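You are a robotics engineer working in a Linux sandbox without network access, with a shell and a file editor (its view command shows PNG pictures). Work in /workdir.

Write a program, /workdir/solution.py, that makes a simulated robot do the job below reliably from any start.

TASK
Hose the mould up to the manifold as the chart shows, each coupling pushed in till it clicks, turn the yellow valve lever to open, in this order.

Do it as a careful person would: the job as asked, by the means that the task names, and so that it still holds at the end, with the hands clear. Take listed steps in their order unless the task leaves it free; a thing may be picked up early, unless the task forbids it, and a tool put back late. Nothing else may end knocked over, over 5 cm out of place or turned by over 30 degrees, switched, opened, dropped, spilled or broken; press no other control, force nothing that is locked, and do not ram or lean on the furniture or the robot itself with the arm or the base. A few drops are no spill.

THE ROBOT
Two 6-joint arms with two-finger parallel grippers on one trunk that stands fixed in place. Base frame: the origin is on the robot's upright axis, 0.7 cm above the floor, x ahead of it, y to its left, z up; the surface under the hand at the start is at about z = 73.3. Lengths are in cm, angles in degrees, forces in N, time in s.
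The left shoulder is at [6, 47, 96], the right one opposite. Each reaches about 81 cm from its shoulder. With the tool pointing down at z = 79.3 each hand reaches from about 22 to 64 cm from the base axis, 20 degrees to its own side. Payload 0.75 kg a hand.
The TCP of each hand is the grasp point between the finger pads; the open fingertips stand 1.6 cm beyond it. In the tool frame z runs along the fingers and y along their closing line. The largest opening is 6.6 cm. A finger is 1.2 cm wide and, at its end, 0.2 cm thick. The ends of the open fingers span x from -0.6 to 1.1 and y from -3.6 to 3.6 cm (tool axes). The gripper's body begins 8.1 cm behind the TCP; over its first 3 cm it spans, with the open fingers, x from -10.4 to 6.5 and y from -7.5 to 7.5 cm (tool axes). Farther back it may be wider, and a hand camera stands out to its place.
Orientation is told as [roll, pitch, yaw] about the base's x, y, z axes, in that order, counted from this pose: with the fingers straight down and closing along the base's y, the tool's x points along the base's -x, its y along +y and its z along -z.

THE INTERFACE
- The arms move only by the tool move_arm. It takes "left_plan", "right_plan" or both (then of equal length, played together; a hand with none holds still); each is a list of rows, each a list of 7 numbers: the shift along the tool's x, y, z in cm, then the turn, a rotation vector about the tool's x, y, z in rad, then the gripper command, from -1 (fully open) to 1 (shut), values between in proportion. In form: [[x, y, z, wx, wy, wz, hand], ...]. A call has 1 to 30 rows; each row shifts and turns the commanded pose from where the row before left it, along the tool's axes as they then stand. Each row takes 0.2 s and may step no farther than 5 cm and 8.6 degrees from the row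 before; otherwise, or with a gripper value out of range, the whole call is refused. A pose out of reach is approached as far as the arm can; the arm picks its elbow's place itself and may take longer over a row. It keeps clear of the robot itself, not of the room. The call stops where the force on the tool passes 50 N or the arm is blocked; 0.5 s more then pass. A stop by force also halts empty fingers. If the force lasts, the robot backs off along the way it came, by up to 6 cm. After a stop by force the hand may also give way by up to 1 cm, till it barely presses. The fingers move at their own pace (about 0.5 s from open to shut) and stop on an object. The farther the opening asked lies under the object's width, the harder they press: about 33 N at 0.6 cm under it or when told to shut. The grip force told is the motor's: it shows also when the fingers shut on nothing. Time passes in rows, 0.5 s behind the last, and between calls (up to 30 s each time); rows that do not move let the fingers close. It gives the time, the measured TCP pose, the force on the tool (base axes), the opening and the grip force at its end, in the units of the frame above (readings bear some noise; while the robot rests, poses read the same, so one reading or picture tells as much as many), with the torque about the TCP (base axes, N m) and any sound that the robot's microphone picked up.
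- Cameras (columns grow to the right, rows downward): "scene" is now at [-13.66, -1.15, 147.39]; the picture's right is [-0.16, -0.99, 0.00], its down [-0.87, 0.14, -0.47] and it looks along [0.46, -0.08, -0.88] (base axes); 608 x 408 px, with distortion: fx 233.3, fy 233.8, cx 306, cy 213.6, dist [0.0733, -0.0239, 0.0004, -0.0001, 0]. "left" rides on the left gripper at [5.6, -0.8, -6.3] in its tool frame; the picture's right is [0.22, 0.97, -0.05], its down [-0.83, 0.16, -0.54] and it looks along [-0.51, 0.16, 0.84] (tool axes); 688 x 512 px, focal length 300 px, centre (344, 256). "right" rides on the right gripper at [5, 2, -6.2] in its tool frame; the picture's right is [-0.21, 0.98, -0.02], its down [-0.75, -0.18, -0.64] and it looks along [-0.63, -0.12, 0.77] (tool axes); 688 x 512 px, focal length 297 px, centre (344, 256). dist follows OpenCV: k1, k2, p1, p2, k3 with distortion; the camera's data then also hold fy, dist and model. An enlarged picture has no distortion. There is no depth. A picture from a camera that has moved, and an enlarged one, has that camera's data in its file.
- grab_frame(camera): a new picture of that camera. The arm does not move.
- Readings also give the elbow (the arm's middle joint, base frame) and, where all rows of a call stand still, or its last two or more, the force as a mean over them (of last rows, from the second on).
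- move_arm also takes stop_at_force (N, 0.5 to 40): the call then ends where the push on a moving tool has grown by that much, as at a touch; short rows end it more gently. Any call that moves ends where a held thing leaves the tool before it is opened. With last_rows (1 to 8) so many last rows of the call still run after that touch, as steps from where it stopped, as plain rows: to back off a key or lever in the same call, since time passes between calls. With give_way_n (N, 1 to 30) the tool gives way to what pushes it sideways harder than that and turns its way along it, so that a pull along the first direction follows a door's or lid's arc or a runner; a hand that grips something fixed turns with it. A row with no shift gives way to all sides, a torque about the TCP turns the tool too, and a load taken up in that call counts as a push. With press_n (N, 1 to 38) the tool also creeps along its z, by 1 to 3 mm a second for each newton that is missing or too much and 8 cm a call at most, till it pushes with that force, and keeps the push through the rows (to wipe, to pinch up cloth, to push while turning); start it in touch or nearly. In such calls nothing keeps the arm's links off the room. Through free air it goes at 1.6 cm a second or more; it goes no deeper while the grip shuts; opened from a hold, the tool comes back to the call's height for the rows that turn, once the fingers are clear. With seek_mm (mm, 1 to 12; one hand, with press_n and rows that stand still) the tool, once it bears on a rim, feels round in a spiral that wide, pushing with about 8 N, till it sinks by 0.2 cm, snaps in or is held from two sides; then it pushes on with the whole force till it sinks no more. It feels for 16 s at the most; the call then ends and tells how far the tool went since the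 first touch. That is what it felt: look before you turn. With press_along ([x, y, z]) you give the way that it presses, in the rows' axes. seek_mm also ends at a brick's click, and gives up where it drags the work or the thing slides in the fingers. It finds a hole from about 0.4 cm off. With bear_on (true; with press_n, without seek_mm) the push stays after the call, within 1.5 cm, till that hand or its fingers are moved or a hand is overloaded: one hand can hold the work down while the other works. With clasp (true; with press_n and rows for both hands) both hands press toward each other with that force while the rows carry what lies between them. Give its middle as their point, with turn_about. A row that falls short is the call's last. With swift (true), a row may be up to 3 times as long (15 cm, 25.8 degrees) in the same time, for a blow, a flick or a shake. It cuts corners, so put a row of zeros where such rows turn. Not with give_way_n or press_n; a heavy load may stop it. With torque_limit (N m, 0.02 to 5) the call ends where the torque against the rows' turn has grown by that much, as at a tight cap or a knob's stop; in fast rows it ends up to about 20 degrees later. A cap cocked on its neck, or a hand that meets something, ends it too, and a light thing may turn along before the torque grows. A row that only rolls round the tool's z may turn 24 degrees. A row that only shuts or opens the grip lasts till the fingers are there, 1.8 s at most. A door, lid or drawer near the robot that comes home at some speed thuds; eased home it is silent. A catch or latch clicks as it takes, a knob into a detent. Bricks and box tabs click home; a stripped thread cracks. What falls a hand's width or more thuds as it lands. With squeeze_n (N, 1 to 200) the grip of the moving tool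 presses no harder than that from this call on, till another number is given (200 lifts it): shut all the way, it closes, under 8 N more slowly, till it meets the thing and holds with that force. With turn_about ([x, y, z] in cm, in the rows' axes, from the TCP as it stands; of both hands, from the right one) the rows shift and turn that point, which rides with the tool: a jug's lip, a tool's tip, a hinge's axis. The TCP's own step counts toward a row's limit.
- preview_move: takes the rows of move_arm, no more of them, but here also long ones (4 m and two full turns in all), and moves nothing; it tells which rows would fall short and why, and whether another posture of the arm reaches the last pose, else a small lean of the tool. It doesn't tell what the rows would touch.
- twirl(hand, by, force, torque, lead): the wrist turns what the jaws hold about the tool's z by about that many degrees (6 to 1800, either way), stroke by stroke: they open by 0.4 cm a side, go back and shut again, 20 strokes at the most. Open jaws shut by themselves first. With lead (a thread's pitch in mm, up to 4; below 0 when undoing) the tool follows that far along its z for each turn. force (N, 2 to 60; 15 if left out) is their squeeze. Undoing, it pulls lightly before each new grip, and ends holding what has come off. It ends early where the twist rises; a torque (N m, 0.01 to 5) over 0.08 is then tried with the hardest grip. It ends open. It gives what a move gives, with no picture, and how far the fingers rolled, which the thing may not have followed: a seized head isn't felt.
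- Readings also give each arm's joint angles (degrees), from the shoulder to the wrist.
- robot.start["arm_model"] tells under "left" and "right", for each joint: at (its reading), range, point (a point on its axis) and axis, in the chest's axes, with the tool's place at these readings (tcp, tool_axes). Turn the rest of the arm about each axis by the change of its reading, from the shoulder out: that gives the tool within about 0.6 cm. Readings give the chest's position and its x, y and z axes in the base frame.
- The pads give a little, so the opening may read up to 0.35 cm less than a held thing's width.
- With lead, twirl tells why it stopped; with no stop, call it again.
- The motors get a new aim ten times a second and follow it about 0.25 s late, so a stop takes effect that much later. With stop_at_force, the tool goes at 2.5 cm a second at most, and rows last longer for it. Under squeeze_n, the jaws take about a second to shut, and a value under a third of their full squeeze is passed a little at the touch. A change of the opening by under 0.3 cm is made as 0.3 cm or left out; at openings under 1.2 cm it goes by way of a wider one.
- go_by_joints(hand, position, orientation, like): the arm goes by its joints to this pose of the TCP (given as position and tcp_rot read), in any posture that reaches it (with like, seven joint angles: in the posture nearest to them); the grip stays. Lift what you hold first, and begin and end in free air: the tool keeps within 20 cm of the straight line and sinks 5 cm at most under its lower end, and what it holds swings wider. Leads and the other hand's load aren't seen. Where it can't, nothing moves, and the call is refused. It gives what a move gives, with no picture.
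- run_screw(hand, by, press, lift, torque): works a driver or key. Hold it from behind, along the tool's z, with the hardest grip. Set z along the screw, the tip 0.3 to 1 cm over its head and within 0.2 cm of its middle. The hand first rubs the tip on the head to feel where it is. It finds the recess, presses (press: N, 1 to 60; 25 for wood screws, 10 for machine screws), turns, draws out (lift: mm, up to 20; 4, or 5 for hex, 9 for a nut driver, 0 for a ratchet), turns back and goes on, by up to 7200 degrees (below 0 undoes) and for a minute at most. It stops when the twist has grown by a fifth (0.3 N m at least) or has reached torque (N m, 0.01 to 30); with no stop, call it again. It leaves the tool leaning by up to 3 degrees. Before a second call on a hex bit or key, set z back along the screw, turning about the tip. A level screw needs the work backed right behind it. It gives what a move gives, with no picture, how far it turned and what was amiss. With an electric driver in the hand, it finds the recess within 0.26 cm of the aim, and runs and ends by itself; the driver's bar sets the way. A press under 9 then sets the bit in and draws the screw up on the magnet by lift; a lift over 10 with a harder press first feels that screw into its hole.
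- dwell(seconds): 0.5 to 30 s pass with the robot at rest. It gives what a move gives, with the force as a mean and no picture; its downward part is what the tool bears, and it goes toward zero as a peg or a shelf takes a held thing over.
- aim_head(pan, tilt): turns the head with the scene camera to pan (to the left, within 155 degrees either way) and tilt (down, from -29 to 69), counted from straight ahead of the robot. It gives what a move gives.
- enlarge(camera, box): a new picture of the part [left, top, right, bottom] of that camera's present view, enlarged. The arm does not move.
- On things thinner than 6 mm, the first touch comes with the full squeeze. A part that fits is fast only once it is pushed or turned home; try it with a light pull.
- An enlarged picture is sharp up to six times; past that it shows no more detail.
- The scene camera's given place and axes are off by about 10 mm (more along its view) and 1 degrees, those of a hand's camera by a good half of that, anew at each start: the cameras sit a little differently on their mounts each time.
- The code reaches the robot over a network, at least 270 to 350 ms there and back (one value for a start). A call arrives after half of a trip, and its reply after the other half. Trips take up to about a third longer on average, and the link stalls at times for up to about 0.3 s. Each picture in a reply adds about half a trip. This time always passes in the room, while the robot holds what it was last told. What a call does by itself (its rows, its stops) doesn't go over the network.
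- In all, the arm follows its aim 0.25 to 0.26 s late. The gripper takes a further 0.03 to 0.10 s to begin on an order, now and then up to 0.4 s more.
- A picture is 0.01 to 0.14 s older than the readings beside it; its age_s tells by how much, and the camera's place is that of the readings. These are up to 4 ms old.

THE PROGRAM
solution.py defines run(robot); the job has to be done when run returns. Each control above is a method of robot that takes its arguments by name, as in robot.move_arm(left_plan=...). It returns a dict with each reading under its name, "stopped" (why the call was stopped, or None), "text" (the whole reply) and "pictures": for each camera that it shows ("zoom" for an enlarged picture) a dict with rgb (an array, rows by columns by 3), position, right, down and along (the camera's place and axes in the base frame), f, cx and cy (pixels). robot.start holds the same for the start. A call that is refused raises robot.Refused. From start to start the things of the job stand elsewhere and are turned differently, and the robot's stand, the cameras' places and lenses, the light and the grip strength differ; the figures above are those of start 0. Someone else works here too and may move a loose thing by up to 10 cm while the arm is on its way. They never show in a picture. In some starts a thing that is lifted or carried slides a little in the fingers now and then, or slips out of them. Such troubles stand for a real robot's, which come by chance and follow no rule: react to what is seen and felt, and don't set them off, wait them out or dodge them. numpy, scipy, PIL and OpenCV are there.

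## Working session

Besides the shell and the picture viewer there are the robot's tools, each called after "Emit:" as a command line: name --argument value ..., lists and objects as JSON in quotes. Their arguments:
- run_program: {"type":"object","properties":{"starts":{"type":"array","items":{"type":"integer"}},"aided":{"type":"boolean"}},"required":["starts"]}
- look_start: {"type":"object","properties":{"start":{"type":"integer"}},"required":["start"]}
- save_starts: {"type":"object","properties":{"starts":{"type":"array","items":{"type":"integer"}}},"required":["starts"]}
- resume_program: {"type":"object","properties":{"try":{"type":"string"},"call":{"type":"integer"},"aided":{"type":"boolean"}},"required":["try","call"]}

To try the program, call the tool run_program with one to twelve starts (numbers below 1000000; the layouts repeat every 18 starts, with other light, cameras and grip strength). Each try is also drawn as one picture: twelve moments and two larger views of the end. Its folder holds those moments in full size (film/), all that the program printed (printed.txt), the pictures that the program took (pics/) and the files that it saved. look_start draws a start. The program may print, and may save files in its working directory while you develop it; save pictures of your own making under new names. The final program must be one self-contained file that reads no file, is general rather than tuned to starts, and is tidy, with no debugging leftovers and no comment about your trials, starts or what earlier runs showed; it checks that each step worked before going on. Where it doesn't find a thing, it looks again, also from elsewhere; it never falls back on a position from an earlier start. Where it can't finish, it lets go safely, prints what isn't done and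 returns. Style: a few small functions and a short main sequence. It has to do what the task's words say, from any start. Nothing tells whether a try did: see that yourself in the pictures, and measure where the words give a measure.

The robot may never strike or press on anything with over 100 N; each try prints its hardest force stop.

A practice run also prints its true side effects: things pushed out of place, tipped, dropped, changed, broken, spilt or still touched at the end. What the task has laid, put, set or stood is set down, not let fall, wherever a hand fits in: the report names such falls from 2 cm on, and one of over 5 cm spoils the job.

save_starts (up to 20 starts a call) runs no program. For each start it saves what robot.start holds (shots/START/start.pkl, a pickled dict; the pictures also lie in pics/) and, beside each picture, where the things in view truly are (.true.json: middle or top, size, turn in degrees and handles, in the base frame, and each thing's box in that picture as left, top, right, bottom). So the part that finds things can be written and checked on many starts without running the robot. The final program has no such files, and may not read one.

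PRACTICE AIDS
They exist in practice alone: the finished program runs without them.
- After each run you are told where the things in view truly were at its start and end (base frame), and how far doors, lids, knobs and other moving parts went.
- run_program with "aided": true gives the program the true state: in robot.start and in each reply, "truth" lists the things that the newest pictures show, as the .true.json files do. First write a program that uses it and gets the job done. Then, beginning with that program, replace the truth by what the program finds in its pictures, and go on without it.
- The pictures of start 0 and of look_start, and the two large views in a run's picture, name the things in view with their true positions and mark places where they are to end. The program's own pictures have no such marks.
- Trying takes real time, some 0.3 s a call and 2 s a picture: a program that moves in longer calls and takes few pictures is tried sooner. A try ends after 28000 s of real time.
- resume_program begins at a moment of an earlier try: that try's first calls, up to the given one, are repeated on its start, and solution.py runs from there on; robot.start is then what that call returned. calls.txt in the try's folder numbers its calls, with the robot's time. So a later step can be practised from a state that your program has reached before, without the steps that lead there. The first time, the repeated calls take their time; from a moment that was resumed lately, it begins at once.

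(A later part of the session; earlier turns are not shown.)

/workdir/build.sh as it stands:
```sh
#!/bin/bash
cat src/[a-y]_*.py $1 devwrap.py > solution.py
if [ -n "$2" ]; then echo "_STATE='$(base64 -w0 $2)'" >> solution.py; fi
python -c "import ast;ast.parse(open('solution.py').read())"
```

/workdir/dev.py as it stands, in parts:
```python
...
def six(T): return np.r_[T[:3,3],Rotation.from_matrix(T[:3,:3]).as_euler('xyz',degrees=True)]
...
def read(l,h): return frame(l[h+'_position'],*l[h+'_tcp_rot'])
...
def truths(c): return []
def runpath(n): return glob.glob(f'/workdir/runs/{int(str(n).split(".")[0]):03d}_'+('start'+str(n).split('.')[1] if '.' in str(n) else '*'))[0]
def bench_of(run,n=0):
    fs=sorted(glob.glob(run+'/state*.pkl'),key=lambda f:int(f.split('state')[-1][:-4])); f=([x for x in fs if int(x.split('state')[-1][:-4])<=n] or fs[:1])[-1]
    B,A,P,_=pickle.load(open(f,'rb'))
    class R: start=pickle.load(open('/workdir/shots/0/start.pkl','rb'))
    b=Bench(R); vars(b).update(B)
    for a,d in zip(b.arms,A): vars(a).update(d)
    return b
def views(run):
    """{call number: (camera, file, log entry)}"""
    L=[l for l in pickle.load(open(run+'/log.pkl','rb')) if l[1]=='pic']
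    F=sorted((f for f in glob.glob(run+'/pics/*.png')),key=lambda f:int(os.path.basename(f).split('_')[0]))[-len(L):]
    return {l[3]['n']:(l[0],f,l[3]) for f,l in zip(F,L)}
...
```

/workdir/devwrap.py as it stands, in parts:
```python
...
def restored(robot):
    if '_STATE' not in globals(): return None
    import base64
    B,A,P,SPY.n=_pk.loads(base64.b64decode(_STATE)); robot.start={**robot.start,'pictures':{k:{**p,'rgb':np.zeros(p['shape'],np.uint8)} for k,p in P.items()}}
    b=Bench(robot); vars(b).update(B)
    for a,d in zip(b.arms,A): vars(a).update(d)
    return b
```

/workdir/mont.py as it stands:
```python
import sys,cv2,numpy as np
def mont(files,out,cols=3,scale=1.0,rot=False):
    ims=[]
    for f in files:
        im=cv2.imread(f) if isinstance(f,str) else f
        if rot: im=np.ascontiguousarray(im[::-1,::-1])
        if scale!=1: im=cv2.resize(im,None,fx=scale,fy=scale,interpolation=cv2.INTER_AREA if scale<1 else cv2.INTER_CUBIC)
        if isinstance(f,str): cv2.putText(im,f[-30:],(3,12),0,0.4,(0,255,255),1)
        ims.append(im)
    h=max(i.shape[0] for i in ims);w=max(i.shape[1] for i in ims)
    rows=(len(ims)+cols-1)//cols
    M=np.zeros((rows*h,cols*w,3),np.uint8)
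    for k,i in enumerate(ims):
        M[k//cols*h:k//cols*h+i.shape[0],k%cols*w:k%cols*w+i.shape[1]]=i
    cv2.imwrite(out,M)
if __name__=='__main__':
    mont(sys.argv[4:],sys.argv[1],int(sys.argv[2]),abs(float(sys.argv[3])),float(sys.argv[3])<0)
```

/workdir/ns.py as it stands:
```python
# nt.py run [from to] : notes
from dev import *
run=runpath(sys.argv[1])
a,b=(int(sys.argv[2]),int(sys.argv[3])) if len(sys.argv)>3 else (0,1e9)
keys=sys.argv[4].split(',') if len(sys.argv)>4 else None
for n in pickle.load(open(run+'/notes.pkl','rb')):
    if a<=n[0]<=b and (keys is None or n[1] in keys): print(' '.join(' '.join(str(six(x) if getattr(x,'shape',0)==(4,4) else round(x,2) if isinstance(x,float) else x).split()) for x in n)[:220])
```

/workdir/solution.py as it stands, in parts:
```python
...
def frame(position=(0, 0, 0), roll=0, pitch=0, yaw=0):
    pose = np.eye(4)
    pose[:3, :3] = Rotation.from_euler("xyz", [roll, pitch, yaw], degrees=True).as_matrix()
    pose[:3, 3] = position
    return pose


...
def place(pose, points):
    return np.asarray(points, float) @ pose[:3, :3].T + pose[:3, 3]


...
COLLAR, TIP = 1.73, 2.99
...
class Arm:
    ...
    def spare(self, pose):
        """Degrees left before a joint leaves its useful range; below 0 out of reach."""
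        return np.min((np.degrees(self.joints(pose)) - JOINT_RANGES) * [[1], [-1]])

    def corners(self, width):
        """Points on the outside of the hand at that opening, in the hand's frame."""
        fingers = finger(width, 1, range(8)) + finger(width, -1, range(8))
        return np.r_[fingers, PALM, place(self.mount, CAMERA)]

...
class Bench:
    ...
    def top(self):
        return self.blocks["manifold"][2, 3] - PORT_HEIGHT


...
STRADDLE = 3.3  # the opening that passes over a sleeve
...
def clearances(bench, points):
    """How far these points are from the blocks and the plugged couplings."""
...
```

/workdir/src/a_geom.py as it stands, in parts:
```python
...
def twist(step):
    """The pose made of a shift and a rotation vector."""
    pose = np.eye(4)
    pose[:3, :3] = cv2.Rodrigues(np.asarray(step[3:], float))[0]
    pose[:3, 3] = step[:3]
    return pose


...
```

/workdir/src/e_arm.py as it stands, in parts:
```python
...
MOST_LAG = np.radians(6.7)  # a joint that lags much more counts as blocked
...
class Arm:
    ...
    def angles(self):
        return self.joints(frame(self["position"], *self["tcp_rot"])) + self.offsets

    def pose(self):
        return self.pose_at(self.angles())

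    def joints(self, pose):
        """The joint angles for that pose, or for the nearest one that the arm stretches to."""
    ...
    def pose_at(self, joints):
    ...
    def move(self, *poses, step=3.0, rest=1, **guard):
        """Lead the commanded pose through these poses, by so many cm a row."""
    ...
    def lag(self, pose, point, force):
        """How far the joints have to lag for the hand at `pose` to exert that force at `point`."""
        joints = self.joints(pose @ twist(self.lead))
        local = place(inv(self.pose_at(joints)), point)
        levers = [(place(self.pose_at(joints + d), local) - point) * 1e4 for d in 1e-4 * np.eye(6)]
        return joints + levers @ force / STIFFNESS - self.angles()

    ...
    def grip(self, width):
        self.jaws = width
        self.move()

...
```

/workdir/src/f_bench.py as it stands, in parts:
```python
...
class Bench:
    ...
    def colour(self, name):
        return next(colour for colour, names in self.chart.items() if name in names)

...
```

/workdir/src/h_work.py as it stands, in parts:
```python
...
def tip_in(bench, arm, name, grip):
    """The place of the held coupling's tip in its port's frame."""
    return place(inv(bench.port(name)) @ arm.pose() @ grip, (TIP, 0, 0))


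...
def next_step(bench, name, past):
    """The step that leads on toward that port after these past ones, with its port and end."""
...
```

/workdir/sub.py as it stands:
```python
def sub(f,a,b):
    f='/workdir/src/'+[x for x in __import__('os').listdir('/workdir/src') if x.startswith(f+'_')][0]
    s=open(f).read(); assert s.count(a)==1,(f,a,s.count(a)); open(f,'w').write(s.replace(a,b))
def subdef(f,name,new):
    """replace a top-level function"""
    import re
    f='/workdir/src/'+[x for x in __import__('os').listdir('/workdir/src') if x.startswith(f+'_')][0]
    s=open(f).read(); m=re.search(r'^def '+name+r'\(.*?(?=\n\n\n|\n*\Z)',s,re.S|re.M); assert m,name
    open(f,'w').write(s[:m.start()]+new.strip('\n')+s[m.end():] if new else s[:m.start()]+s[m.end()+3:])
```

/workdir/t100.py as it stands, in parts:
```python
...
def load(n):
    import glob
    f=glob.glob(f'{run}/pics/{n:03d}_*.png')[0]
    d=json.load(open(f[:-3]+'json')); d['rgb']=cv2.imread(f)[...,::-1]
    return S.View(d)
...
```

Emit:
run_program --starts '[638,44,62,80,98,116]' --aided true

```text
start 638: the program ran to its end; ended at 1687 s after 942 calls; force stops 0; side effects: none; picture: runs/105_start638/film.png
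truly, at the start (base frame, cm): black hose middle [31.4, 29.0, 73.9]; black coupling middle [41.8, 36.4, 74.2], turned -74.0 degrees; black coupling middle [41.4, 22.6, 74.2], turned -96.0 degrees; red hose middle [28.5, -4.4, 73.8]; red coupling middle [35.8, 9.4, 74.2], turned -75.0 degrees; red coupling middle [41.9, -9.1, 74.2], turned -54.0 degrees; blue hose middle [36.2, -35.0, 73.8]; blue coupling middle [42.6, -24.7, 74.2], turned -74.0 degrees; blue coupling middle [50.0, -39.4, 74.2], turned -82.0 degrees; yellow valve lever middle [52.5, 13.2, 83.3], turned to 0.0 degrees (shut 0.0, open 90.0); steel mould middle [59.8, -13.0, 78.6], turned -145.0 degrees
truly, at the end (base frame, cm): black hose middle [47.8, 2.0, 77.3]; black coupling middle [56.9, -4.1, 78.9], turned -144.0 degrees; black coupling middle [52.3, -7.3, 78.9], turned -143.0 degrees; red hose middle [37.7, 4.6, 76.1]; red coupling middle [48.0, 14.6, 78.9], turned -84.0 degrees; red coupling middle [47.8, -10.7, 78.9], turned -143.0 degrees; blue hose middle [47.5, 7.5, 76.6]; blue coupling middle [61.4, -0.9, 78.9], turned -142.0 degrees; blue coupling middle [48.6, 8.2, 78.9], turned -82.0 degrees; yellow valve lever middle [57.5, 9.2, 83.3], turned to 90.0 degrees (shut 0.0, open 90.0)
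truly, parts that move: yellow valve lever turns from 0 (shut) to 90 (open) degrees: 0 at the start, 0 to 90 on the way, 90 at the end
Port 1: the coupling did not click in port 1.
Port 1: the coupling did not click in port 1.
Port 1: the coupling did not click in port 1.
Port 3: the coupling did not click in port 3.
Port 3: the coupling did not click in port 3.
Port 3: the coupling did not click in port 3.
Port 3: the coupling did not click in port 3.
Port 3: the coupling did not click in port 3.
Port 2: the coupling did not click in port 2.
Port 2: the coupling did not click in port 2.
Port 2: the coupling did not click in port 2.
Port 2: the coupling did not click in port 2.
Port 2: the coupling did not click in port 2.
Port 2: the coupling did not click in port 2.
Port 2: the coupling did not click in port 2.
Port 2: the coupling did not click in port 2.
Port 2: the black coupling was not gripped.
Port 2: the black coupling was not gripped.
Port 2: the coupling did not click in port 2.
Port 2: the coupling did not click in port 2.

start 44: the program ran to its end; ended at 2168 s after 1112 calls; force stops 2, the hardest at 70 N; side effects: none; picture: runs/105_start44/film.png
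truly, at the start (base frame, cm): black hose middle [31.4, 29.0, 73.9]; black coupling middle [41.8, 36.4, 74.2], turned -74.0 degrees; black coupling middle [41.4, 22.6, 74.2], turned -96.0 degrees; red hose middle [28.5, -4.4, 73.8]; red coupling middle [35.8, 9.4, 74.2], turned -74.0 degrees; red coupling middle [42.0, -9.1, 74.2], turned -55.0 degrees; blue hose middle [36.2, -35.0, 73.8]; blue coupling middle [42.6, -24.7, 74.2], turned -74.0 degrees; blue coupling middle [50.1, -39.3, 74.2], turned -82.0 degrees; yellow valve lever middle [52.5, 13.2, 83.3], turned to 0.0 degrees (shut 0.0, open 90.0)
truly, at the end (base frame, cm): black hose middle [48.4, 3.4, 80.5]; black coupling middle [58.8, 4.3, 75.4], turned -164.0 degrees; black coupling middle [52.3, -7.3, 78.8], turned -145.0 degrees; red hose middle [37.7, 4.6, 76.1]; red coupling middle [48.0, 14.6, 78.9], turned -84.0 degrees; red coupling middle [47.8, -10.7, 78.9], turned -143.0 degrees; blue hose middle [47.1, 7.7, 76.6]; blue coupling middle [60.9, -0.5, 78.6], turned -135.0 degrees; blue coupling middle [48.8, 8.2, 78.9], turned -82.0 degrees; yellow valve lever middle [52.5, 13.2, 83.3], turned to 0.0 degrees (shut 0.0, open 90.0)
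truly, parts that move: yellow valve lever turns from 0 (shut) to 90 (open) degrees: 0 at the start, 0 to 0 on the way, 0 at the end
Port 1: the coupling did not click in port 1.
Port 1: the coupling did not click in port 1.
Port 1: the coupling did not click in port 1.
Port 1: the coupling did not click in port 1.
Port 1: the coupling did not click in port 1.
Port 1: the coupling did not click in port 1.
Port 1: the coupling did not click in port 1.
Port 1: the coupling did not click in port 1.
Port 3: the coupling did not click in port 3.
Port 2: the coupling did not click in port 2.
Port 2: the coupling did not click in port 2.
Port 2: the coupling did not click in port 2.
Port 2: the coupling did not click in port 2.
Port 2: the coupling did not click in port 2.
Port 2: the coupling did not click in port 2.
Port 2: the coupling did not click in port 2.
Port 2: no hand can get at the black hose.
Port 2: no hand can get at the black hose.
Port 2: no hand can get at the black hose.
Port 2: no hand can get at the black hose.
Port 2: no hand can get at the black hose.
Port 2: no hand can get at the black hose.
Port FLOW: the right arm was stopped.
Port 1: the right arm was stopped.
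Port 1: the right arm was stopped.
Port 1: the right arm was stopped.
Port 1: the right arm was stopped.
Port 1: the right arm was stopped.
Port 1: the right arm was stopped.
Port 1: the right arm was stopped.
Port 1: the right arm was stopped.
Port 3: the coupling did not click in port 3.
Port 3: the coupling did not click in port 3.
Port 3: the coupling did not click in port 3.
Port 2: no hand can get at the black hose.
Port 2: no hand can get at the black hose.
Port 2: no hand can get at the black hose.
Port 2: no hand can get at the black hose.
Port 2: no hand can get at the black hose.
Port 2: no hand can get at the black hose.
Port 2: no hand can get at the black hose.
Port 2: no hand can get at the black hose.
the valve has to stay shut while a port is empty

start 62: the program ran to its end; ended at 1718 s after 955 calls; force stops 6, the hardest at 50 N; side effects: wt black hose is still touched; picture: runs/105_start62/film.png
truly, at the start (base frame, cm): black hose middle [31.4, 28.9, 73.9]; black coupling middle [41.9, 36.4, 74.2], turned -73.0 degrees; black coupling middle [41.4, 22.6, 74.2], turned -97.0 degrees; red hose middle [28.6, -4.5, 73.8]; red coupling middle [35.8, 9.4, 74.2], turned -75.0 degrees; red coupling middle [41.8, -9.1, 74.2], turned -52.0 degrees; blue hose middle [36.2, -35.1, 73.8]; blue coupling middle [42.5, -24.7, 74.2], turned -74.0 degrees; blue coupling middle [50.0, -39.6, 74.2], turned -84.0 degrees; yellow valve lever middle [52.5, 13.1, 83.3], turned to 0.0 degrees (shut 0.0, open 90.0); steel mould middle [59.8, -13.0, 78.6], turned -145.0 degrees
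truly, at the end (base frame, cm): black hose middle [47.7, 2.1, 77.3]; black coupling middle [56.8, -3.7, 79.0], turned -151.0 degrees; black coupling middle [52.2, -7.3, 78.8], turned -142.0 degrees; red hose middle [37.7, 4.7, 76.1]; red coupling middle [48.0, 14.6, 78.9], turned -84.0 degrees; red coupling middle [47.7, -10.6, 78.9], turned -143.0 degrees; blue hose middle [47.4, 7.9, 76.6]; blue coupling middle [61.0, -0.6, 78.8], turned -139.0 degrees; blue coupling middle [48.7, 8.2, 78.9], turned -83.0 degrees; yellow valve lever middle [52.5, 13.1, 83.3], turned to 0.0 degrees (shut 0.0, open 90.0); steel mould middle [59.8, -13.0, 78.6], turned -145.0 degrees; hose chart middle [72.9, 38.8, 87.2], turned -70.0 degrees
truly, parts that move: yellow valve lever turns from 0 (shut) to 90 (open) degrees: 0 at the start, 0 to 0 on the way, 0 at the end
Port 1: the coupling did not click in port 1.
Port 1: the coupling did not click in port 1.
Port 1: the coupling did not click in port 1.
Port 1: the coupling did not click in port 1.
Port 1: the coupling did not click in port 1.
Port 1: the coupling did not click in port 1.
Port 1: the coupling did not click in port 1.
Port 1: the coupling did not click in port 1.
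Port 3: the coupling did not click in port 3.
Port 3: the coupling did not click in port 3.
Port 3: the coupling did not click in port 3.
Port 3: the coupling did not click in port 3.
Port 3: the coupling did not click in port 3.
Port 3: the coupling did not click in port 3.
Port 3: the coupling did not click in port 3.
Port 2: the coupling did not click in port 2.
Port 2: the coupling did not click in port 2.
Port 2: the coupling did not click in port 2.
Port 2: the coupling did not click in port 2.
Port 2: the coupling did not click in port 2.
Port 2: the coupling did not click in port 2.
Port 2: the coupling did not click in port 2.
Port FLOW: the right arm was stopped.
Port 4: the coupling did not click in port 4.
Port 4: the coupling did not click in port 4.
Port 4: the coupling did not click in port 4.
Port 4: the coupling did not click in port 4.
Port 1: the right arm was stopped.
Port 1: the right arm was stopped.
Port 1: the blue coupling was not gripped.
the right hand is caught

start 80: the program ran to its end; ended at 1178 s after 672 calls; force stops 0; side effects: none; picture: runs/105_start80/film.png
truly, at the start (base frame, cm): black hose middle [31.4, 29.0, 73.9]; black coupling middle [41.9, 36.4, 74.2], turned -74.0 degrees; black coupling middle [41.4, 22.6, 74.2], turned -96.0 degrees; red hose middle [28.5, -4.4, 73.8]; red coupling middle [35.8, 9.4, 74.2], turned -75.0 degrees; red coupling middle [41.9, -9.1, 74.2], turned -54.0 degrees; blue hose middle [36.2, -35.1, 73.8]; blue coupling middle [42.5, -24.7, 74.2], turned -74.0 degrees; blue coupling middle [50.0, -39.3, 74.2], turned -81.0 degrees; yellow valve lever middle [52.5, 13.1, 83.3], turned to 0.0 degrees (shut 0.0, open 90.0); steel mould middle [59.8, -13.0, 78.6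], turned -145.0 degrees
truly, at the end (base frame, cm): black hose middle [47.8, 2.0, 77.4]; black coupling middle [56.9, -4.1, 78.9], turned -144.0 degrees; black coupling middle [52.3, -7.5, 78.9], turned -143.0 degrees; red hose middle [37.8, 4.6, 76.1]; red coupling middle [48.0, 14.6, 78.9], turned -84.0 degrees; red coupling middle [47.8, -10.7, 78.9], turned -144.0 degrees; blue hose middle [48.1, 3.2, 77.5]; blue coupling middle [61.2, -0.7, 78.9], turned -142.0 degrees; blue coupling middle [48.8, 8.2, 78.9], turned 96.0 degrees; yellow valve lever middle [52.5, 13.1, 83.3], turned to 0.0 degrees (shut 0.0, open 90.0)
truly, parts that move: yellow valve lever turns from 0 (shut) to 90 (open) degrees: 0 at the start, 0 to 0 on the way, 0 at the end
Port 1: the coupling did not click in port 1.
Port 1: the coupling did not click in port 1.
Port 1: the coupling did not click in port 1.
Port 1: the coupling did not click in port 1.
Port 1: the coupling did not click in port 1.
Port 1: the coupling did not click in port 1.
Port 1: the coupling did not click in port 1.
Port 1: the coupling did not click in port 1.
Port 2: the coupling did not click in port 2.
Port 2: the coupling did not click in port 2.
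Port 2: the coupling did not click in port 2.
Port 2: the coupling did not click in port 2.
Port 2: the coupling did not click in port 2.
Port 4: the coupling did not click in port 4.
Port 1: no hand can get at it.
Port 1: no hand can get at it.
Port 1: no hand can get at it.
Port 1: no hand can get at it.
Port 1: no hand can get at it.
Port 1: no hand can get at it.
Port 1: no hand can get at it.
Port 1: no hand can get at it.
the valve has to stay shut while a port is empty

start 98: the program ran to its end; ended at 1283 s after 689 calls; force stops 0; side effects: none; picture: runs/105_start98/film.png
truly, at the start (base frame, cm): black hose middle [31.4, 29.0, 73.9]; black coupling middle [41.9, 36.4, 74.2], turned -74.0 degrees; black coupling middle [41.4, 22.6, 74.2], turned -96.0 degrees; red hose middle [28.5, -4.4, 73.8]; red coupling middle [35.8, 9.4, 74.2], turned -73.0 degrees; red coupling middle [42.0, -9.1, 74.2], turned -55.0 degrees; blue hose middle [36.1, -35.1, 73.8]; blue coupling middle [42.5, -24.7, 74.2], turned -74.0 degrees; blue coupling middle [49.9, -39.4, 74.2], turned -81.0 degrees; yellow valve lever middle [52.5, 13.1, 83.3], turned to 0.0 degrees (shut 0.0, open 90.0)
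truly, at the end (base frame, cm): black hose middle [47.8, 2.0, 77.6]; black coupling middle [56.9, -4.1, 78.9], turned -144.0 degrees; black coupling middle [52.3, -7.5, 78.9], turned -143.0 degrees; red hose middle [37.7, 4.6, 76.1]; red coupling middle [48.0, 14.6, 78.9], turned -85.0 degrees; red coupling middle [47.8, -10.7, 78.9], turned -143.0 degrees; blue hose middle [48.4, 8.6, 76.8]; blue coupling middle [61.1, -0.6, 78.9], turned -140.0 degrees; blue coupling middle [48.7, 8.2, 78.9], turned -84.0 degrees; yellow valve lever middle [52.5, 13.1, 83.3], turned to 0.0 degrees (shut 0.0, open 90.0)
truly, parts that move: yellow valve lever turns from 0 (shut) to 90 (open) degrees: 0 at the start, 0 to 0 on the way, 0 at the end
Port 1: the coupling did not click in port 1.
Port 1: the coupling did not click in port 1.
Port 1: the coupling did not click in port 1.
Port 1: the coupling did not click in port 1.
Port 1: the coupling did not click in port 1.
Port 1: the coupling did not click in port 1.
Port 1: the coupling did not click in port 1.
Port 1: the coupling did not click in port 1.
Port 3: the coupling did not click in port 3.
Port 2: the coupling did not click in port 2.
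Port 2: the coupling did not click in port 2.
Port 2: the coupling did not click in port 2.
Port 2: the coupling did not click in port 2.
Port FLOW: the right arm was stopped.
Port 1: no hand can get at it.
Port 1: no hand can get at it.
Port 1: no hand can get at it.
Port 1: no hand can get at it.
Port 1: no hand can get at it.
Port 1: no hand can get at it.
Port 1: no hand can get at it.
Port 1: no hand can get at it.
the valve has to stay shut while a port is empty

start 116: the program ran to its end; ended at 2442 s after 1272 calls; force stops 3, the hardest at 53 N; side effects: none; picture: runs/105_start116/film.png
truly, at the start (base frame, cm): black hose middle [31.4, 28.9, 73.9]; black coupling middle [41.8, 36.4, 74.2], turned -73.0 degrees; black coupling middle [41.4, 22.6, 74.2], turned -97.0 degrees; red hose middle [28.6, -4.5, 73.8]; red coupling middle [35.8, 9.4, 74.2], turned -75.0 degrees; red coupling middle [41.9, -9.1, 74.2], turned -52.0 degrees; blue hose middle [36.2, -35.0, 73.8]; blue coupling middle [42.6, -24.7, 74.2], turned -74.0 degrees; blue coupling middle [50.0, -39.5, 74.2], turned -84.0 degrees; yellow valve lever middle [52.5, 13.2, 83.3], turned to 0.0 degrees (shut 0.0, open 90.0)
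truly, at the end (base frame, cm): black hose middle [44.9, 3.1, 74.0]; black coupling middle [49.0, -5.5, 74.2], turned 51.0 degrees; black coupling middle [52.8, -4.8, 74.2], turned 25.0 degrees; red hose middle [37.6, 4.0, 76.1]; red coupling middle [48.0, 14.6, 78.9], turned -84.0 degrees; red coupling middle [47.7, -10.7, 78.8], turned -142.0 degrees; blue hose middle [47.7, 7.9, 76.7]; blue coupling middle [61.2, -0.6, 78.9], turned -141.0 degrees; blue coupling middle [48.7, 8.2, 78.8], turned -81.0 degrees; yellow valve lever middle [52.5, 13.2, 83.3], turned to 0.0 degrees (shut 0.0, open 90.0)
truly, parts that move: yellow valve lever turns from 0 (shut) to 90 (open) degrees: 0 at the start, 0 to 0 on the way, 0 at the end
Port 1: the coupling did not click in port 1.
Port 1: the coupling did not click in port 1.
Port 1: the coupling did not click in port 1.
Port 1: the coupling did not click in port 1.
Port 1: the coupling did not click in port 1.
Port 1: the coupling did not click in port 1.
Port 1: the coupling did not click in port 1.
Port 1: the coupling did not click in port 1.
Port 3: the coupling did not click in port 3.
Port 3: the coupling did not click in port 3.
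Port 3: the coupling did not click in port 3.
Port 3: the coupling did not click in port 3.
Port 3: the coupling did not click in port 3.
Port 3: the coupling did not click in port 3.
Port 3: the coupling did not click in port 3.
Port 2: the coupling did not click in port 2.
Port 2: the coupling did not click in port 2.
Port 2: the coupling did not click in port 2.
Port 2: the coupling did not click in port 2.
Port 2: the coupling did not click in port 2.
Port 2: the coupling did not click in port 2.
Port 2: the coupling did not click in port 2.
Port 4: the coupling did not click in port 4.
Port 1: the right arm was stopped.
Port 1: the right arm was stopped.
Port 1: the right arm was stopped.
Port 1: the blue coupling was not gripped.
Port 1: the coupling did not click in port 1.
Port 1: the coupling did not click in port 1.
Port 1: the coupling did not click in port 1.
Port 1: the coupling did not click in port 1.
Port 3: the right arm was stopped.
Port 3: the coupling did not click in port 3.
Port 3: the coupling did not click in port 3.
Port 3: the coupling did not click in port 3.
Port 3: the coupling did not click in port 3.
Port 3: the coupling did not click in port 3.
Port 3: the coupling did not click in port 3.
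Port 3: the coupling did not click in port 3.
Port 2: the left arm was stopped.
Port 2: the left arm was stopped.
Port 2: the left arm was stopped.
Port 2: the left arm was stopped.
Port 2: the left arm was stopped.
the valve has to stay shut while a port is empty
```

```bash
cd /workdir && cp tmp/final_v9.py solution.py; python ns.py 105.80 50 200 nudge,push,FAILED,heard,STOP | cut -c1-120 | head -42; python - <<'EOF'
import pickle,glob,collections
C=collections.Counter()
for r in glob.glob('/workdir/runs/105_*'):
    N=pickle.load(open(r+'/notes.pkl','rb')); last=None; stop=''; 
    for i,n in enumerate(N):
        if n[1]=='SNAP': last=None; stop=''
        if n[1]=='STOP': stop=str(n[2])[2:62]
        if n[1]=='push': last=n
        if n[1]=='FAILED' and 'click' in n[2]: C[('fail',last[2],stop)]+=1
        if n[1]=='heard' and N[i+1][1]=='push': C[(n[2],N[i+1][2],'')]+=1
        elif n[1]=='heard' and N[i+2][1]=='push': C[(n[2],N[i+2][2],'stop')]+=1
for k in sorted(C): print(k,C[k])
EOF
```

```text
81 nudge 0.5 0.05 -0.01
82 push 8 [ 0.81 0.09 -0.04 51.53 -1.57 1.33] [3.0, 15.0, -8.4]
83 push 12 [ 0.88 0.09 -0.01 51.43 -1.86 1.74] [4.8, 22.6, -10.4]
85 STOP ['stopped in row 3 (right hand): the arm was blocked; the commanded pose is now the measured one']
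85 push 16 [ 0.9 0.07 -0.03 51.14 -2.11 2.01] [-5.9, -7.7, 1.4]
87 FAILED the coupling did not click in port 1
103 push 8 [ 1.09 0.17 -0.1 0.01 -0.78 1.98] [-17.6, -6.8, 6.6]
104 push 12 [ 1.14 0.21 -0.08 -0.15 -0.95 2.06] [-6.7, 11.3, 3.9]
106 STOP ['stopped in row 3 (right hand): the arm was blocked; the commanded pose is now the measured one']
106 push 16 [ 1.15 0.21 -0.1 -0.01 -1.29 2.09] [-3.3, -3.9, 2.2]
107 FAILED the coupling did not click in port 1
123 push 8 [ 0.93 0.22 -0.13 0.19 -0.73 2.83] [-17.4, -5.5, 6.3]
124 push 12 [ 0.93 0.24 -0.13 -0.03 -0.68 2.79] [-17.0, -1.7, 6.2]
126 STOP ['stopped in row 3 (right hand): the arm was blocked; the commanded pose is now the measured one']
126 push 16 [ 0.93 0.24 -0.15 0.04 -0.9 2.8 ] [-5.6, -5.3, 1.4]
127 FAILED the coupling did not click in port 1
143 push 8 [ 1.12 0.45 -0.26 0.15 0.89 4.56] [-15.0, -2.8, 6.7]
144 push 12 [ 1.14 0.49 -0.23 0.05 0.5 4.75] [-12.0, 5.9, 5.2]
146 STOP ['stopped in row 3 (right hand): the arm was blocked; the commanded pose is now the measured one']
146 push 16 [ 1.11 0.47 -0.27 -0.24 0.26 4.92] [-3.5, -4.2, 1.8]
147 FAILED the coupling did not click in port 1
163 push 8 [ 0.94 0.35 -0.16 0.11 -0.51 2.8 ] [-7.9, 6.9, 4.5]
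164 push 12 [ 0.96 0.35 -0.16 -0.36 -1.02 3.15] [-11.2, 5.7, 4.0]
166 STOP ['stopped in row 3 (right hand): the arm was blocked; the commanded pose is now the measured one']
166 push 16 [ 0.93 0.37 -0.19 -0.02 -0.99 3.1 ] [-6.2, -5.2, 2.0]
167 FAILED the coupling did not click in port 1
183 push 8 [ 1.16 0.43 -0.28 0.07 1.01 4.55] [-10.5, 2.0, 5.1]
184 push 12 [ 1.17 0.43 -0.26 -0.1 0.74 4.52] [-17.1, -2.7, 6.3]
186 STOP ['stopped in row 3 (right hand): the arm was blocked; the commanded pose is now the measured one']
186 push 16 [ 1.15 0.44 -0.29 -0.03 0.52 4.53] [-4.7, -5.2, 1.9]
187 FAILED the coupling did not click in port 1
('fail', 16, 'stopped in row 3 (right hand): the arm was blocked (hand on ') 2
('fail', 16, 'stopped in row 3 (right hand): the arm was blocked; the comm') 57
('fail', 20, 'stopped in row 3 (right hand): the arm was blocked; the comm') 52
('fail', 24, 'stopped in row 3 (right hand): the arm was blocked; the comm') 11
('fail', 36, 'stopped in row 3 (right hand): the arm was blocked; the comm') 1
('fail', 64, 'stopped in row 3 (right hand): the arm was blocked; the comm') 1
('snap', 16, '') 4
('snap', 16, 'stop') 1
('snap', 20, '') 8
('snap', 20, 'stop') 3
('snap', 24, '') 7
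('snap', 24, 'stop') 1
('snap', 28, '') 1
('snap', 32, '') 1
```

```bash
cd /workdir && cat > tmp/ed.py <<'EOF'
from sub import sub,subdef
sub('e','''        """Exert for a moment a force that the joints can't keep up."""
        before = self.pose_at(self.joints(self.aim) + self.offsets)
        self.move(self.pose_at(self.angles() + self.lag(pose, point, force)), before, step=10,
                  swift=True)
''','''        """Exert for a moment a force that the joints can't keep up, and ease off."""
        beyond = self.pose_at(self.angles() + self.lag(pose, point, force))
        self.move(beyond, pose @ twist(self.lead), step=14, swift=True)
''')
EOF
PYTHONPATH=. python tmp/ed.py; cat > m20.py <<'EOF'


def run(robot):
    bench = restored(robot)
    arm = bench.arms[1]; arm.reply = robot.start; arm.jaws = 0
    try:
        step, port, end = next_step(bench, '1', []); step(bench, port, end)
    except Failed as why: print(why)
    for n in _notes:
        if n[1] in ('nudge','push','heard','STOP'): print(*[six(x) if getattr(x,'shape',0)==(4,4) else x for x in n])
    raise SystemExit('test only')
EOF
for s in 80 116 62 44 98; do echo $s $(python ns.py 105.$s 0 100 SNAP,nudge,push | cut -c1-14 | tr '\n' ';'); done; python - <<'EOF'
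import pickle,glob
for r in sorted(glob.glob('/workdir/runs/105_*')):
    N=pickle.load(open(r+'/notes.pkl','rb')); o=[]
    for i,n in enumerate(N):
        if n[1]=='PLAN': p=n[3]
        if n[1]=='heard' and N[i+1][1]=='push': o.append((p,N[i+1][2]))
    print(r[14:],o)
EOF
```

```text
80 47 SNAP;81 nudge 0.5 0;82 push 8 [ 0.;83 push 12 [ 0;85 push 16 [ 0;91 SNAP;
116 47 SNAP;84 nudge 0.5 0;85 push 8 [ 0.;86 push 12 [ 0;88 push 16 [ 0;94 SNAP;
62 47 SNAP;81 nudge 0.23 ;87 nudge 0.31 ;96 nudge 0.44 ;97 push 8 [ 0.;98 push 12 [ 0;100 push 16 [ ;
44 47 SNAP;78 nudge 0.38 ;79 push 8 [ 0.;80 push 12 [ 1;82 push 16 [ 0;88 SNAP;100 push 8 [ 0;
98 47 SNAP;75 nudge 0.41 ;76 push 8 [ 0.;77 push 12 [ 0;79 push 16 [ 0;85 SNAP;97 push 8 [ 0.;98 push 12 [ 0;100 push 16 [ ;
105_start116 [('RETURN', 24), ('FLOW', 24), ('4', 20)]
105_start44 [('RETURN', 24), ('FLOW', 16), ('4', 32)]
105_start62 [('RETURN', 24), ('FLOW', 24), ('4', 28)]
105_start638 [('3', 16), ('RETURN', 16), ('FLOW', 20), ('4', 20)]
105_start80 [('RETURN', 20), ('FLOW', 20), ('4', 24)]
105_start98 [('3', 20), ('2', 16), ('RETURN', 20), ('FLOW', 20), ('4', 24)]
```

```bash
cd /workdir && cat > tmp/ed.py <<'EOF'
from sub import sub,subdef
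sub('h','min(force, 24)','min(force, 30)')
sub('h','''        if "snap" in arm.sounds or astray or arm.reply["stopped"] or norm(arm["wrist_force"]) > 45:
''','''        strained = norm(arm["wrist_force"]) > 45 or (arm.reply["stopped"] and force <= lasting)
        if "snap" in arm.sounds or astray or strained:
''')
EOF
PYTHONPATH=. python tmp/ed.py; ./build.sh m20.py runs/105_start116/state47.pkl
```

```text
(no output)
```

Emit:
resume_program --try "105_start116" --call 47 --aided true

```text
start 116: the program crashed; ended at 242 s after 69 calls; force stops 4, the hardest at 50 N; side effects: wt blue hose a is still touched; picture: runs/106_start116/film.png
truly, at the start (base frame, cm): black hose middle [31.4, 28.9, 73.9]; black coupling middle [41.8, 36.4, 74.2], turned -73.0 degrees; black coupling middle [41.4, 22.6, 74.2], turned -97.0 degrees; red hose middle [28.6, -4.5, 73.8]; red coupling middle [35.8, 9.4, 74.2], turned -75.0 degrees; red coupling middle [41.9, -9.1, 74.2], turned -52.0 degrees; blue hose middle [36.2, -35.0, 73.8]; blue coupling middle [42.6, -24.7, 74.2], turned -74.0 degrees; blue coupling middle [50.0, -39.5, 74.2], turned -84.0 degrees; yellow valve lever middle [52.5, 13.2, 83.3], turned to 0.0 degrees (shut 0.0, open 90.0)
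truly, at the end (base frame, cm): black hose middle [31.4, 28.9, 73.9]; black coupling middle [41.8, 36.4, 74.2], turned -73.0 degrees; black coupling middle [41.4, 22.6, 74.2], turned -97.0 degrees; red hose middle [28.6, -4.5, 73.8]; red coupling middle [35.8, 9.4, 74.2], turned -75.0 degrees; red coupling middle [41.9, -9.1, 74.2], turned -52.0 degrees; blue hose middle [48.9, -3.4, 75.4]; blue coupling middle [61.3, -0.7, 78.9], turned -143.0 degrees; blue coupling middle [47.4, -20.8, 74.2], turned -169.0 degrees; yellow valve lever middle [52.5, 13.2, 83.3], turned to 0.0 degrees (shut 0.0, open 90.0); steel mould middle [59.8, -13.0, 78.6], turned -145.0 degrees; hose chart middle [72.9, 38.8, 87.2], turned -70.0 degrees
truly, parts that move: yellow valve lever turns from 0 (shut) to 90 (open) degrees: 0 at the start, 0 to 0 on the way, 0 at the end
 commanded pose is now the measured one']
90 push 24 [ 0.92 -0.08  0.08 50.23 -1.43  1.19] [-0.3, -0.8, -0.7]
92 STOP ['stopped in row 3 (right hand): the arm was blocked; the commanded pose is now the measured one']
92 push 28 [ 0.95 -0.06  0.11 50.68 -1.54  2.19] [-3.9, -8.0, -0.9]
94 STOP ['stopped in row 3 (right hand): the force on the tool passed its limit at 50 N (the readings are from after the stop); the commanded pose is now the measured one']
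94 push 32 [ 0.95 -0.08  0.14 51.9  -2.11  2.35] [-3.8, -8.3, -0.1]
96 STOP ['stopped in row 3 (right hand): the arm was blocked; the commanded pose is now the measured one']
96 push 36 [ 0.98 -0.09  0.15 49.2  -2.45  1.99] [-5.2, -9.3, -0.7]
98 STOP ['stopped in row 3 (right hand): the force on the tool passed its limit at 50 N (the readings are from after the stop); the commanded pose is now the measured one']
98 push 40 [ 1.03 -0.1   0.18 51.9  -2.11  2.25] [-4.0, -7.1, -1.4]
100 STOP ['stopped in row 3 (right hand): the arm was blocked; the commanded pose is now the measured one']
100 push 44 [ 1.02 -0.14  0.2  49.23 -1.84  1.79] [-3.0, -7.3, -1.5]
102 STOP ['stopped in row 2 (right hand): the force on the tool passed its limit at 50 N (the readings are from after the stop); the commanded pose is now the measured one']
102 push 48 [ 1.03 -0.16  0.2  52.16 -1.45  2.18] [-3.0, -5.9, -1.8]
104 STOP ['stopped in row 3 (right hand): the arm was blocked; the commanded pose is now the measured one']
104 push 52 [ 1.06 -0.16  0.19 48.75 -1.73  1.1 ] [-7.8, -10.2, -0.7]
106 STOP ['stopped in row 3 (right hand): the force on the tool passed its limit at 50 N (the readings are from after the stop); the commanded pose is now the measured one']
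106 push 56 [ 1.13 -0.19  0.2  52.62 -0.83  2.24] [1.2, -2.8, -5.0]
108 STOP ['stopped in row 3 (right hand): the arm was blocked; the commanded pose is now the measured one']
108 push 60 [ 1.11 -0.21  0.24 49.34 -2.06  1.19] [-3.1, -5.4, -0.1]
110 STOP ['stopped in row 3 (right hand): the arm was blocked; the commanded pose is now the measured one']
110 push 64 [ 1.15 -0.21  0.21 51.58 -1.63  1.91] [-4.0, -7.0, -0.2]
112 STOP ['stopped in row 3 (right hand): the arm was blocked; the commanded pose is now the measured one']
112 push 68 [ 1.15 -0.19  0.22 48.83 -1.24  1.32] [-6.5, -9.7, -1.3]
114 STOP ['stopped in row 3 (right hand): the arm was blocked; the commanded pose is now the measured one']
114 push 72 [ 1.21 -0.2   0.22 52.06 -1.52  1.76] [-2.9, -6.0, -1.6]
test only
```

```bash
cd /workdir && cp tmp/final_v9.py solution.py; cat > t113.py <<'EOF'
from dev import *
b=bench_of(runpath('102.656')); a=b.arms[0]; print(six(a.mount))
for name,pl in ('1',''),('2','13'):
  b.plugged=set(pl)
  for back,yaws in (1.75,[0]),(3,[0]),(3,[-15]),(3,[-30]),(3,[15]),(4,[-15]):
    R=[]
    for tilt,roll,yaw in product(range(20,71,3),range(-40,61,5),yaws):
        g=frame((-.4,0,-1),pitch=tilt); sp=[];cl=[]
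        for d in (.7,TIP-COLLAR):
            p=b.port(name)@frame((d-TIP-back,0,0),yaw=yaw)@frame(roll=roll)@inv(g); pts=place(p,a.corners(STRADDLE))
            sp.append(a.spare(p)); c=clearances(b,pts); cl.append(min(c.min(),pts[:,2].min()-b.top()))
        R.append((tilt,roll,min(sp),min(cl),*np.degrees(a.joints(p))[1:3],c.argmin()))
    R=np.array(R); R=R[R[:,3]>.5]; print(name,back,yaws,*R[np.argsort(-R[:,5])[:2]].round(1))
print([ (k,v) for k,v in views(runpath('102.656')).items()][0][1][1])
EOF
python t113.py; cat > t114.py <<'EOF'
from dev import *
# waist torque vs lag in pushes
for rn in ('102.656','105.116'):
    run=runpath(rn); b=bench_of(run); a=b.arms[1]; T=[]
    for l in pickle.load(open(run+'/log.pkl','rb')):
        r=l[3]
        if 'right_position' in r: T.append(np.cross(np.array(r['right_position'])-a.shoulder,r['right_wrist_force'])[2]/100+r['right_torque'][2])
    print(np.sort(T)[-12:],np.sort(T)[:3])
EOF
python t114.py
```

```text
[ -4.68  -0.55   6.2  143.47   3.95 106.52]
1 1.75 [0] [ 20.  -40.   -4.4   2.7  82.9  17.    2. ] [ 20.  -35.   -3.6   2.6  82.   17.   85. ]
1 3 [0] [ 20.  -40.   -4.5   2.1  82.9  17.   85. ] [ 20.  -35.   -3.6   2.1  82.1  17.   85. ]
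1 3 [-15] [35.   0.  -0.9  0.5 79.4 20.3 81. ] [ 20.  -40.   -4.4   3.   82.9  17.   15. ]
1 3 [-30] [ 20.  -40.   -4.3   2.   82.8  17.   19. ] [ 20.  -35.   -3.5   2.   82.   17.   19. ]
1 3 [15] [ 20.  -40.   -4.5   1.   83.   17.   85. ] [ 20.  -35.   -3.6   1.   82.1  17.   84. ]
1 4 [-15] [ 20.  -40.   -4.4   2.1  82.9  17.   45. ] [ 20.  -35.   -3.5   2.   82.   17.   45. ]
2 1.75 [0] [44.  30.  10.   0.7 68.5 51.  51. ] [44.  25.   8.5  0.6 67.9 50.7 49. ]
2 3 [0] [44.  30.   9.6  0.6 66.  56.2 85. ] [44.  25.   6.8  0.6 65.4 56.  85. ]
2 3 [-15] [29.  30.  10.3  0.6 68.2 45.7 85. ] [29.  25.   9.9  0.7 68.6 43.2 85. ]
2 3 [-30] [20.  40.  10.5  0.5 68.  47.9 51. ] [20.  35.   9.8  0.7 68.7 44.2 81. ]
2 3 [15] [ 62.   25.  -36.3   0.6  67.   63.5  51. ] [ 59.   20.  -31.8   0.5  66.1  62.5  25. ]
2 4 [-15] [ 35.   60.  -44.7   0.5  68.3  62.1  85. ] [ 32.   60.  -46.6   0.9  69.2  59.4  85. ]
/workdir/runs/102_start656/pics/002_left.png
[10.26 10.28 10.34 10.35 10.35 10.36 10.37 10.38 10.41 10.76 10.77 10.82] [-4.81 -3.89 -2.89]
[8.82 8.88 8.94 8.95 8.95 8.96 9.   9.07 9.21 9.34 9.39 9.57] [-4.48 -4.26 -3.87]
```

```bash
cd /workdir && cat > mk.py <<'EOF'
# mk.py run.start call body.py : test build that resumes with the right arm's aim, lead and grip known
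from dev import *
import subprocess
run=runpath(sys.argv[1]); k=int(sys.argv[2]); aim=None
for l in pickle.load(open(run+'/log.pkl','rb')):
    if l[3]['n']>k: break
    if l[0]=='go_by_joints' and l[2]['hand']=='right': aim=frame(l[2]['position'],*l[2]['orientation'])
    if l[0]=='move_arm' and 'right_plan' in l[2] and aim is not None:
        for r in l[2]['right_plan']: aim=aim@twist(np.array(r[:6])*np.tile([-1,1,-1],2))
        if l[3]['stopped']: aim=read(l[3],'right')
N=[n for n in pickle.load(open(run+'/notes.pkl','rb')) if n[0]<=k]
s=[n for n in N if n[1]=='sight'][-1]; p=[n for n in N if n[1]=='PLAN'][-1]; st=[n for n in N if n[1]=='SNAP'][-1][0]
open('tmp/main.py','w').write(f'''

def run(robot):
    bench = restored(robot); arm = bench.arms[1]; arm.reply = robot.start; arm.jaws = 0; arm.sounds=[]; arm.lead=np.zeros(6)
    arm.aim=np.array({aim.tolist()}); grip=np.array({s[2].tolist()}); bench.blocks['mould']=np.array({s[3].tolist()}); name={p[3]!r}
    port=bench.port(name)
    def show(tag,true=False):
        t=''
        if true:
            robot.grab_frame(camera='right'); c=min((np.array(x[0]) for x in truths(bench.colour(name))),key=lambda c:norm(c-port[:3,3])); t=round(float((c-(61.47,-0.92,0))@(0.58,-0.815,0)),2)
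        print(tag,six(inv(port)@arm.pose()@grip@frame((TIP,0,0))).round(2),(np.array(arm['wrist_force'])@port[:3,:3]).round(),arm.sounds,(arm.reply['stopped'] or '')[31:50],t)
    show('start',True)
'''+open(sys.argv[3]).read()+'''
    raise SystemExit('test only')
''')
subprocess.run(['./build.sh','tmp/main.py',f'{run}/state{st}.pkl'])
EOF
cat > tmp/b.py <<'EOF'
    p0=inv(port)@arm.pose(); e0=tip_in(bench,arm,name,grip)[0]
    def at(pitch=0,yaw=0,roll=0):
        return port@frame((tip_in(bench,arm,name,grip)[0]-e0,0,0))@p0@grip@frame(pitch=pitch)@frame((2.2,0,0),roll,0,yaw)@frame((-2.2,0,0))@inv(grip)
    def cmd(pose,f):
        return arm.pose_at(arm.angles()+arm.lag(pose,port[:3,3],port[:3,:3]@f).clip([-MOST_LAG]+[-1]*5,[MOST_LAG]+[1]*5))
    arm.move(cmd(at(),(14,0,0)),step=1); show('press',True)
    for i in range(4):
        with suppress(Stopped): arm.move(*[cmd(at(yaw=y),(15,0,0)) for y in (5,-5,5,-5,0)],step=4.5)
        show('yaw',True)
        if arm.sounds: break
    for i in range(4):
        if arm.sounds: break
        with suppress(Stopped): arm.move(*[cmd(at(pitch=y),(15,0,0)) for y in (-5,1,-5,1,-5,0)],step=14,swift=True)
        show('pitch',True)
EOF
python mk.py 105.116 84 tmp/b.py
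```

```text
(no output)
```

Emit:
resume_program --try "105_start116" --call 84 --aided true

```text
start 116: the program crashed; ended at 160 s after 4 calls; force stops 0; side effects: wt blue hose a is still touched; picture: runs/107_start116/film.png
truly, at the start (base frame, cm): black hose middle [31.4, 28.9, 73.9]; black coupling middle [41.8, 36.4, 74.2], turned -73.0 degrees; black coupling middle [41.4, 22.6, 74.2], turned -97.0 degrees; red hose middle [28.6, -4.5, 73.8]; red coupling middle [35.8, 9.4, 74.2], turned -75.0 degrees; red coupling middle [41.9, -9.1, 74.2], turned -52.0 degrees; blue hose middle [36.2, -35.0, 73.8]; blue coupling middle [42.6, -24.7, 74.2], turned -74.0 degrees; blue coupling middle [50.0, -39.5, 74.2], turned -84.0 degrees; yellow valve lever middle [52.5, 13.2, 83.3], turned to 0.0 degrees (shut 0.0, open 90.0)
truly, at the end (base frame, cm): black hose middle [31.4, 28.9, 73.9]; black coupling middle [41.8, 36.4, 74.2], turned -73.0 degrees; black coupling middle [41.4, 22.6, 74.2], turned -97.0 degrees; red hose middle [28.6, -4.5, 73.8]; red coupling middle [35.8, 9.4, 74.2], turned -75.0 degrees; red coupling middle [41.9, -9.1, 74.2], turned -52.0 degrees; blue hose middle [48.9, -3.4, 75.3]; blue coupling middle [61.2, -0.5, 78.9], turned -143.0 degrees; blue coupling middle [47.4, -21.0, 74.2], turned -170.0 degrees; yellow valve lever middle [52.5, 13.2, 83.3], turned to 0.0 degrees (shut 0.0, open 90.0); steel mould middle [59.8, -13.0, 78.6], turned -145.0 degrees; hose chart middle [72.9, 38.8, 87.2], turned -70.0 degrees
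truly, parts that move: yellow valve lever turns from 0 (shut) to 90 (open) degrees: 0 at the start, 0 to 0 on the way, 0 at the end
start [ 0.5   0.02 -0.07 51.32 -0.62  0.53] [-4.  5. -7.] []  -0.92
press [ 0.94  0.07 -0.07 51.41 -1.15  0.45] [-10.  -0.   7.] []  -0.5
Traceback (most recent call last):
  File "solution.py", line 1650, in run
    try: _run(SPY)
         ~~~~^^^^^
  File "solution.py", line 1622, in run
    with suppress(Stopped): arm.move(*[cmd(at(yaw=y),(15,0,0)) for y in (5,-5,5,-5,0)],step=4.5)
                            ~~~~~~~~^^^^^^^^^^^^^^^^^^^^^^^^^^^^^^^^^^^^^^^^^^^^^^^^^^^^^^^^^^^^
  File "solution.py", line 628, in move
    self.reply = self.robot.move_arm(**{f"{self.side}_plan": rows[i:i + 30]}, **guard)
                 ~~~~~~~~~~~~~~~~~~~^^^^^^^^^^^^^^^^^^^^^^^^^^^^^^^^^^^^^^^^^^^^^^^^^^
  File "solution.py", line 1639, in g
    r=f(**k); s.n+=1
Refused: row 2 steps farther than a row can; nothing moved
```

```bash
cd /workdir && sed -i 's/step=4.5/step=3.3/' tmp/b.py && python mk.py 105.116 84 tmp/b.py
```

```text
(no output)
```

Emit:
resume_program --try "105_start116" --call 84 --aided true

```text
start 116: the program crashed; ended at 173 s after 11 calls; force stops 0; side effects: wt blue hose a is still touched; picture: runs/108_start116/film.png
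truly, at the start (base frame, cm): black hose middle [31.4, 28.9, 73.9]; black coupling middle [41.8, 36.4, 74.2], turned -73.0 degrees; black coupling middle [41.4, 22.6, 74.2], turned -97.0 degrees; red hose middle [28.6, -4.5, 73.8]; red coupling middle [35.8, 9.4, 74.2], turned -75.0 degrees; red coupling middle [41.9, -9.1, 74.2], turned -52.0 degrees; blue hose middle [36.2, -35.0, 73.8]; blue coupling middle [42.6, -24.7, 74.2], turned -74.0 degrees; blue coupling middle [50.0, -39.5, 74.2], turned -84.0 degrees; yellow valve lever middle [52.5, 13.2, 83.3], turned to 0.0 degrees (shut 0.0, open 90.0)
truly, at the end (base frame, cm): black hose middle [31.4, 28.9, 73.9]; black coupling middle [41.8, 36.4, 74.2], turned -73.0 degrees; black coupling middle [41.4, 22.6, 74.2], turned -97.0 degrees; red hose middle [28.6, -4.5, 73.8]; red coupling middle [35.8, 9.4, 74.2], turned -75.0 degrees; red coupling middle [41.9, -9.1, 74.2], turned -52.0 degrees; blue hose middle [49.1, -3.5, 75.3]; blue coupling middle [61.5, -0.9, 78.9], turned -143.0 degrees; blue coupling middle [47.4, -21.0, 74.2], turned -170.0 degrees; yellow valve lever middle [52.5, 13.2, 83.3], turned to 0.0 degrees (shut 0.0, open 90.0); steel mould middle [59.8, -13.0, 78.6], turned -145.0 degrees; hose chart middle [72.9, 38.8, 87.2], turned -70.0 degrees
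truly, parts that move: yellow valve lever turns from 0 (shut) to 90 (open) degrees: 0 at the start, 0 to 0 on the way, 0 at the end
start [ 0.5   0.02 -0.07 51.32 -0.62  0.53] [-4.  5. -7.] []  -0.92
press [ 0.94  0.07 -0.07 51.41 -1.15  0.45] [-10.  -0.   7.] []  -0.5
yaw [ 1.09  0.1  -0.1  51.22 -1.01  0.33] [-14.   4.   7.] []  -0.36
yaw [ 1.2   0.14 -0.1  51.32 -0.94  0.55] [-16.   9.   7.] []  -0.22
yaw [ 1.3   0.16 -0.09 51.08 -0.58  0.1 ] [-12.  -0.   6.] []  -0.14
yaw [ 1.41  0.11 -0.07 51.18 -1.01  0.64] [-13.   7.   4.] ['snap']  0.0
test only
```

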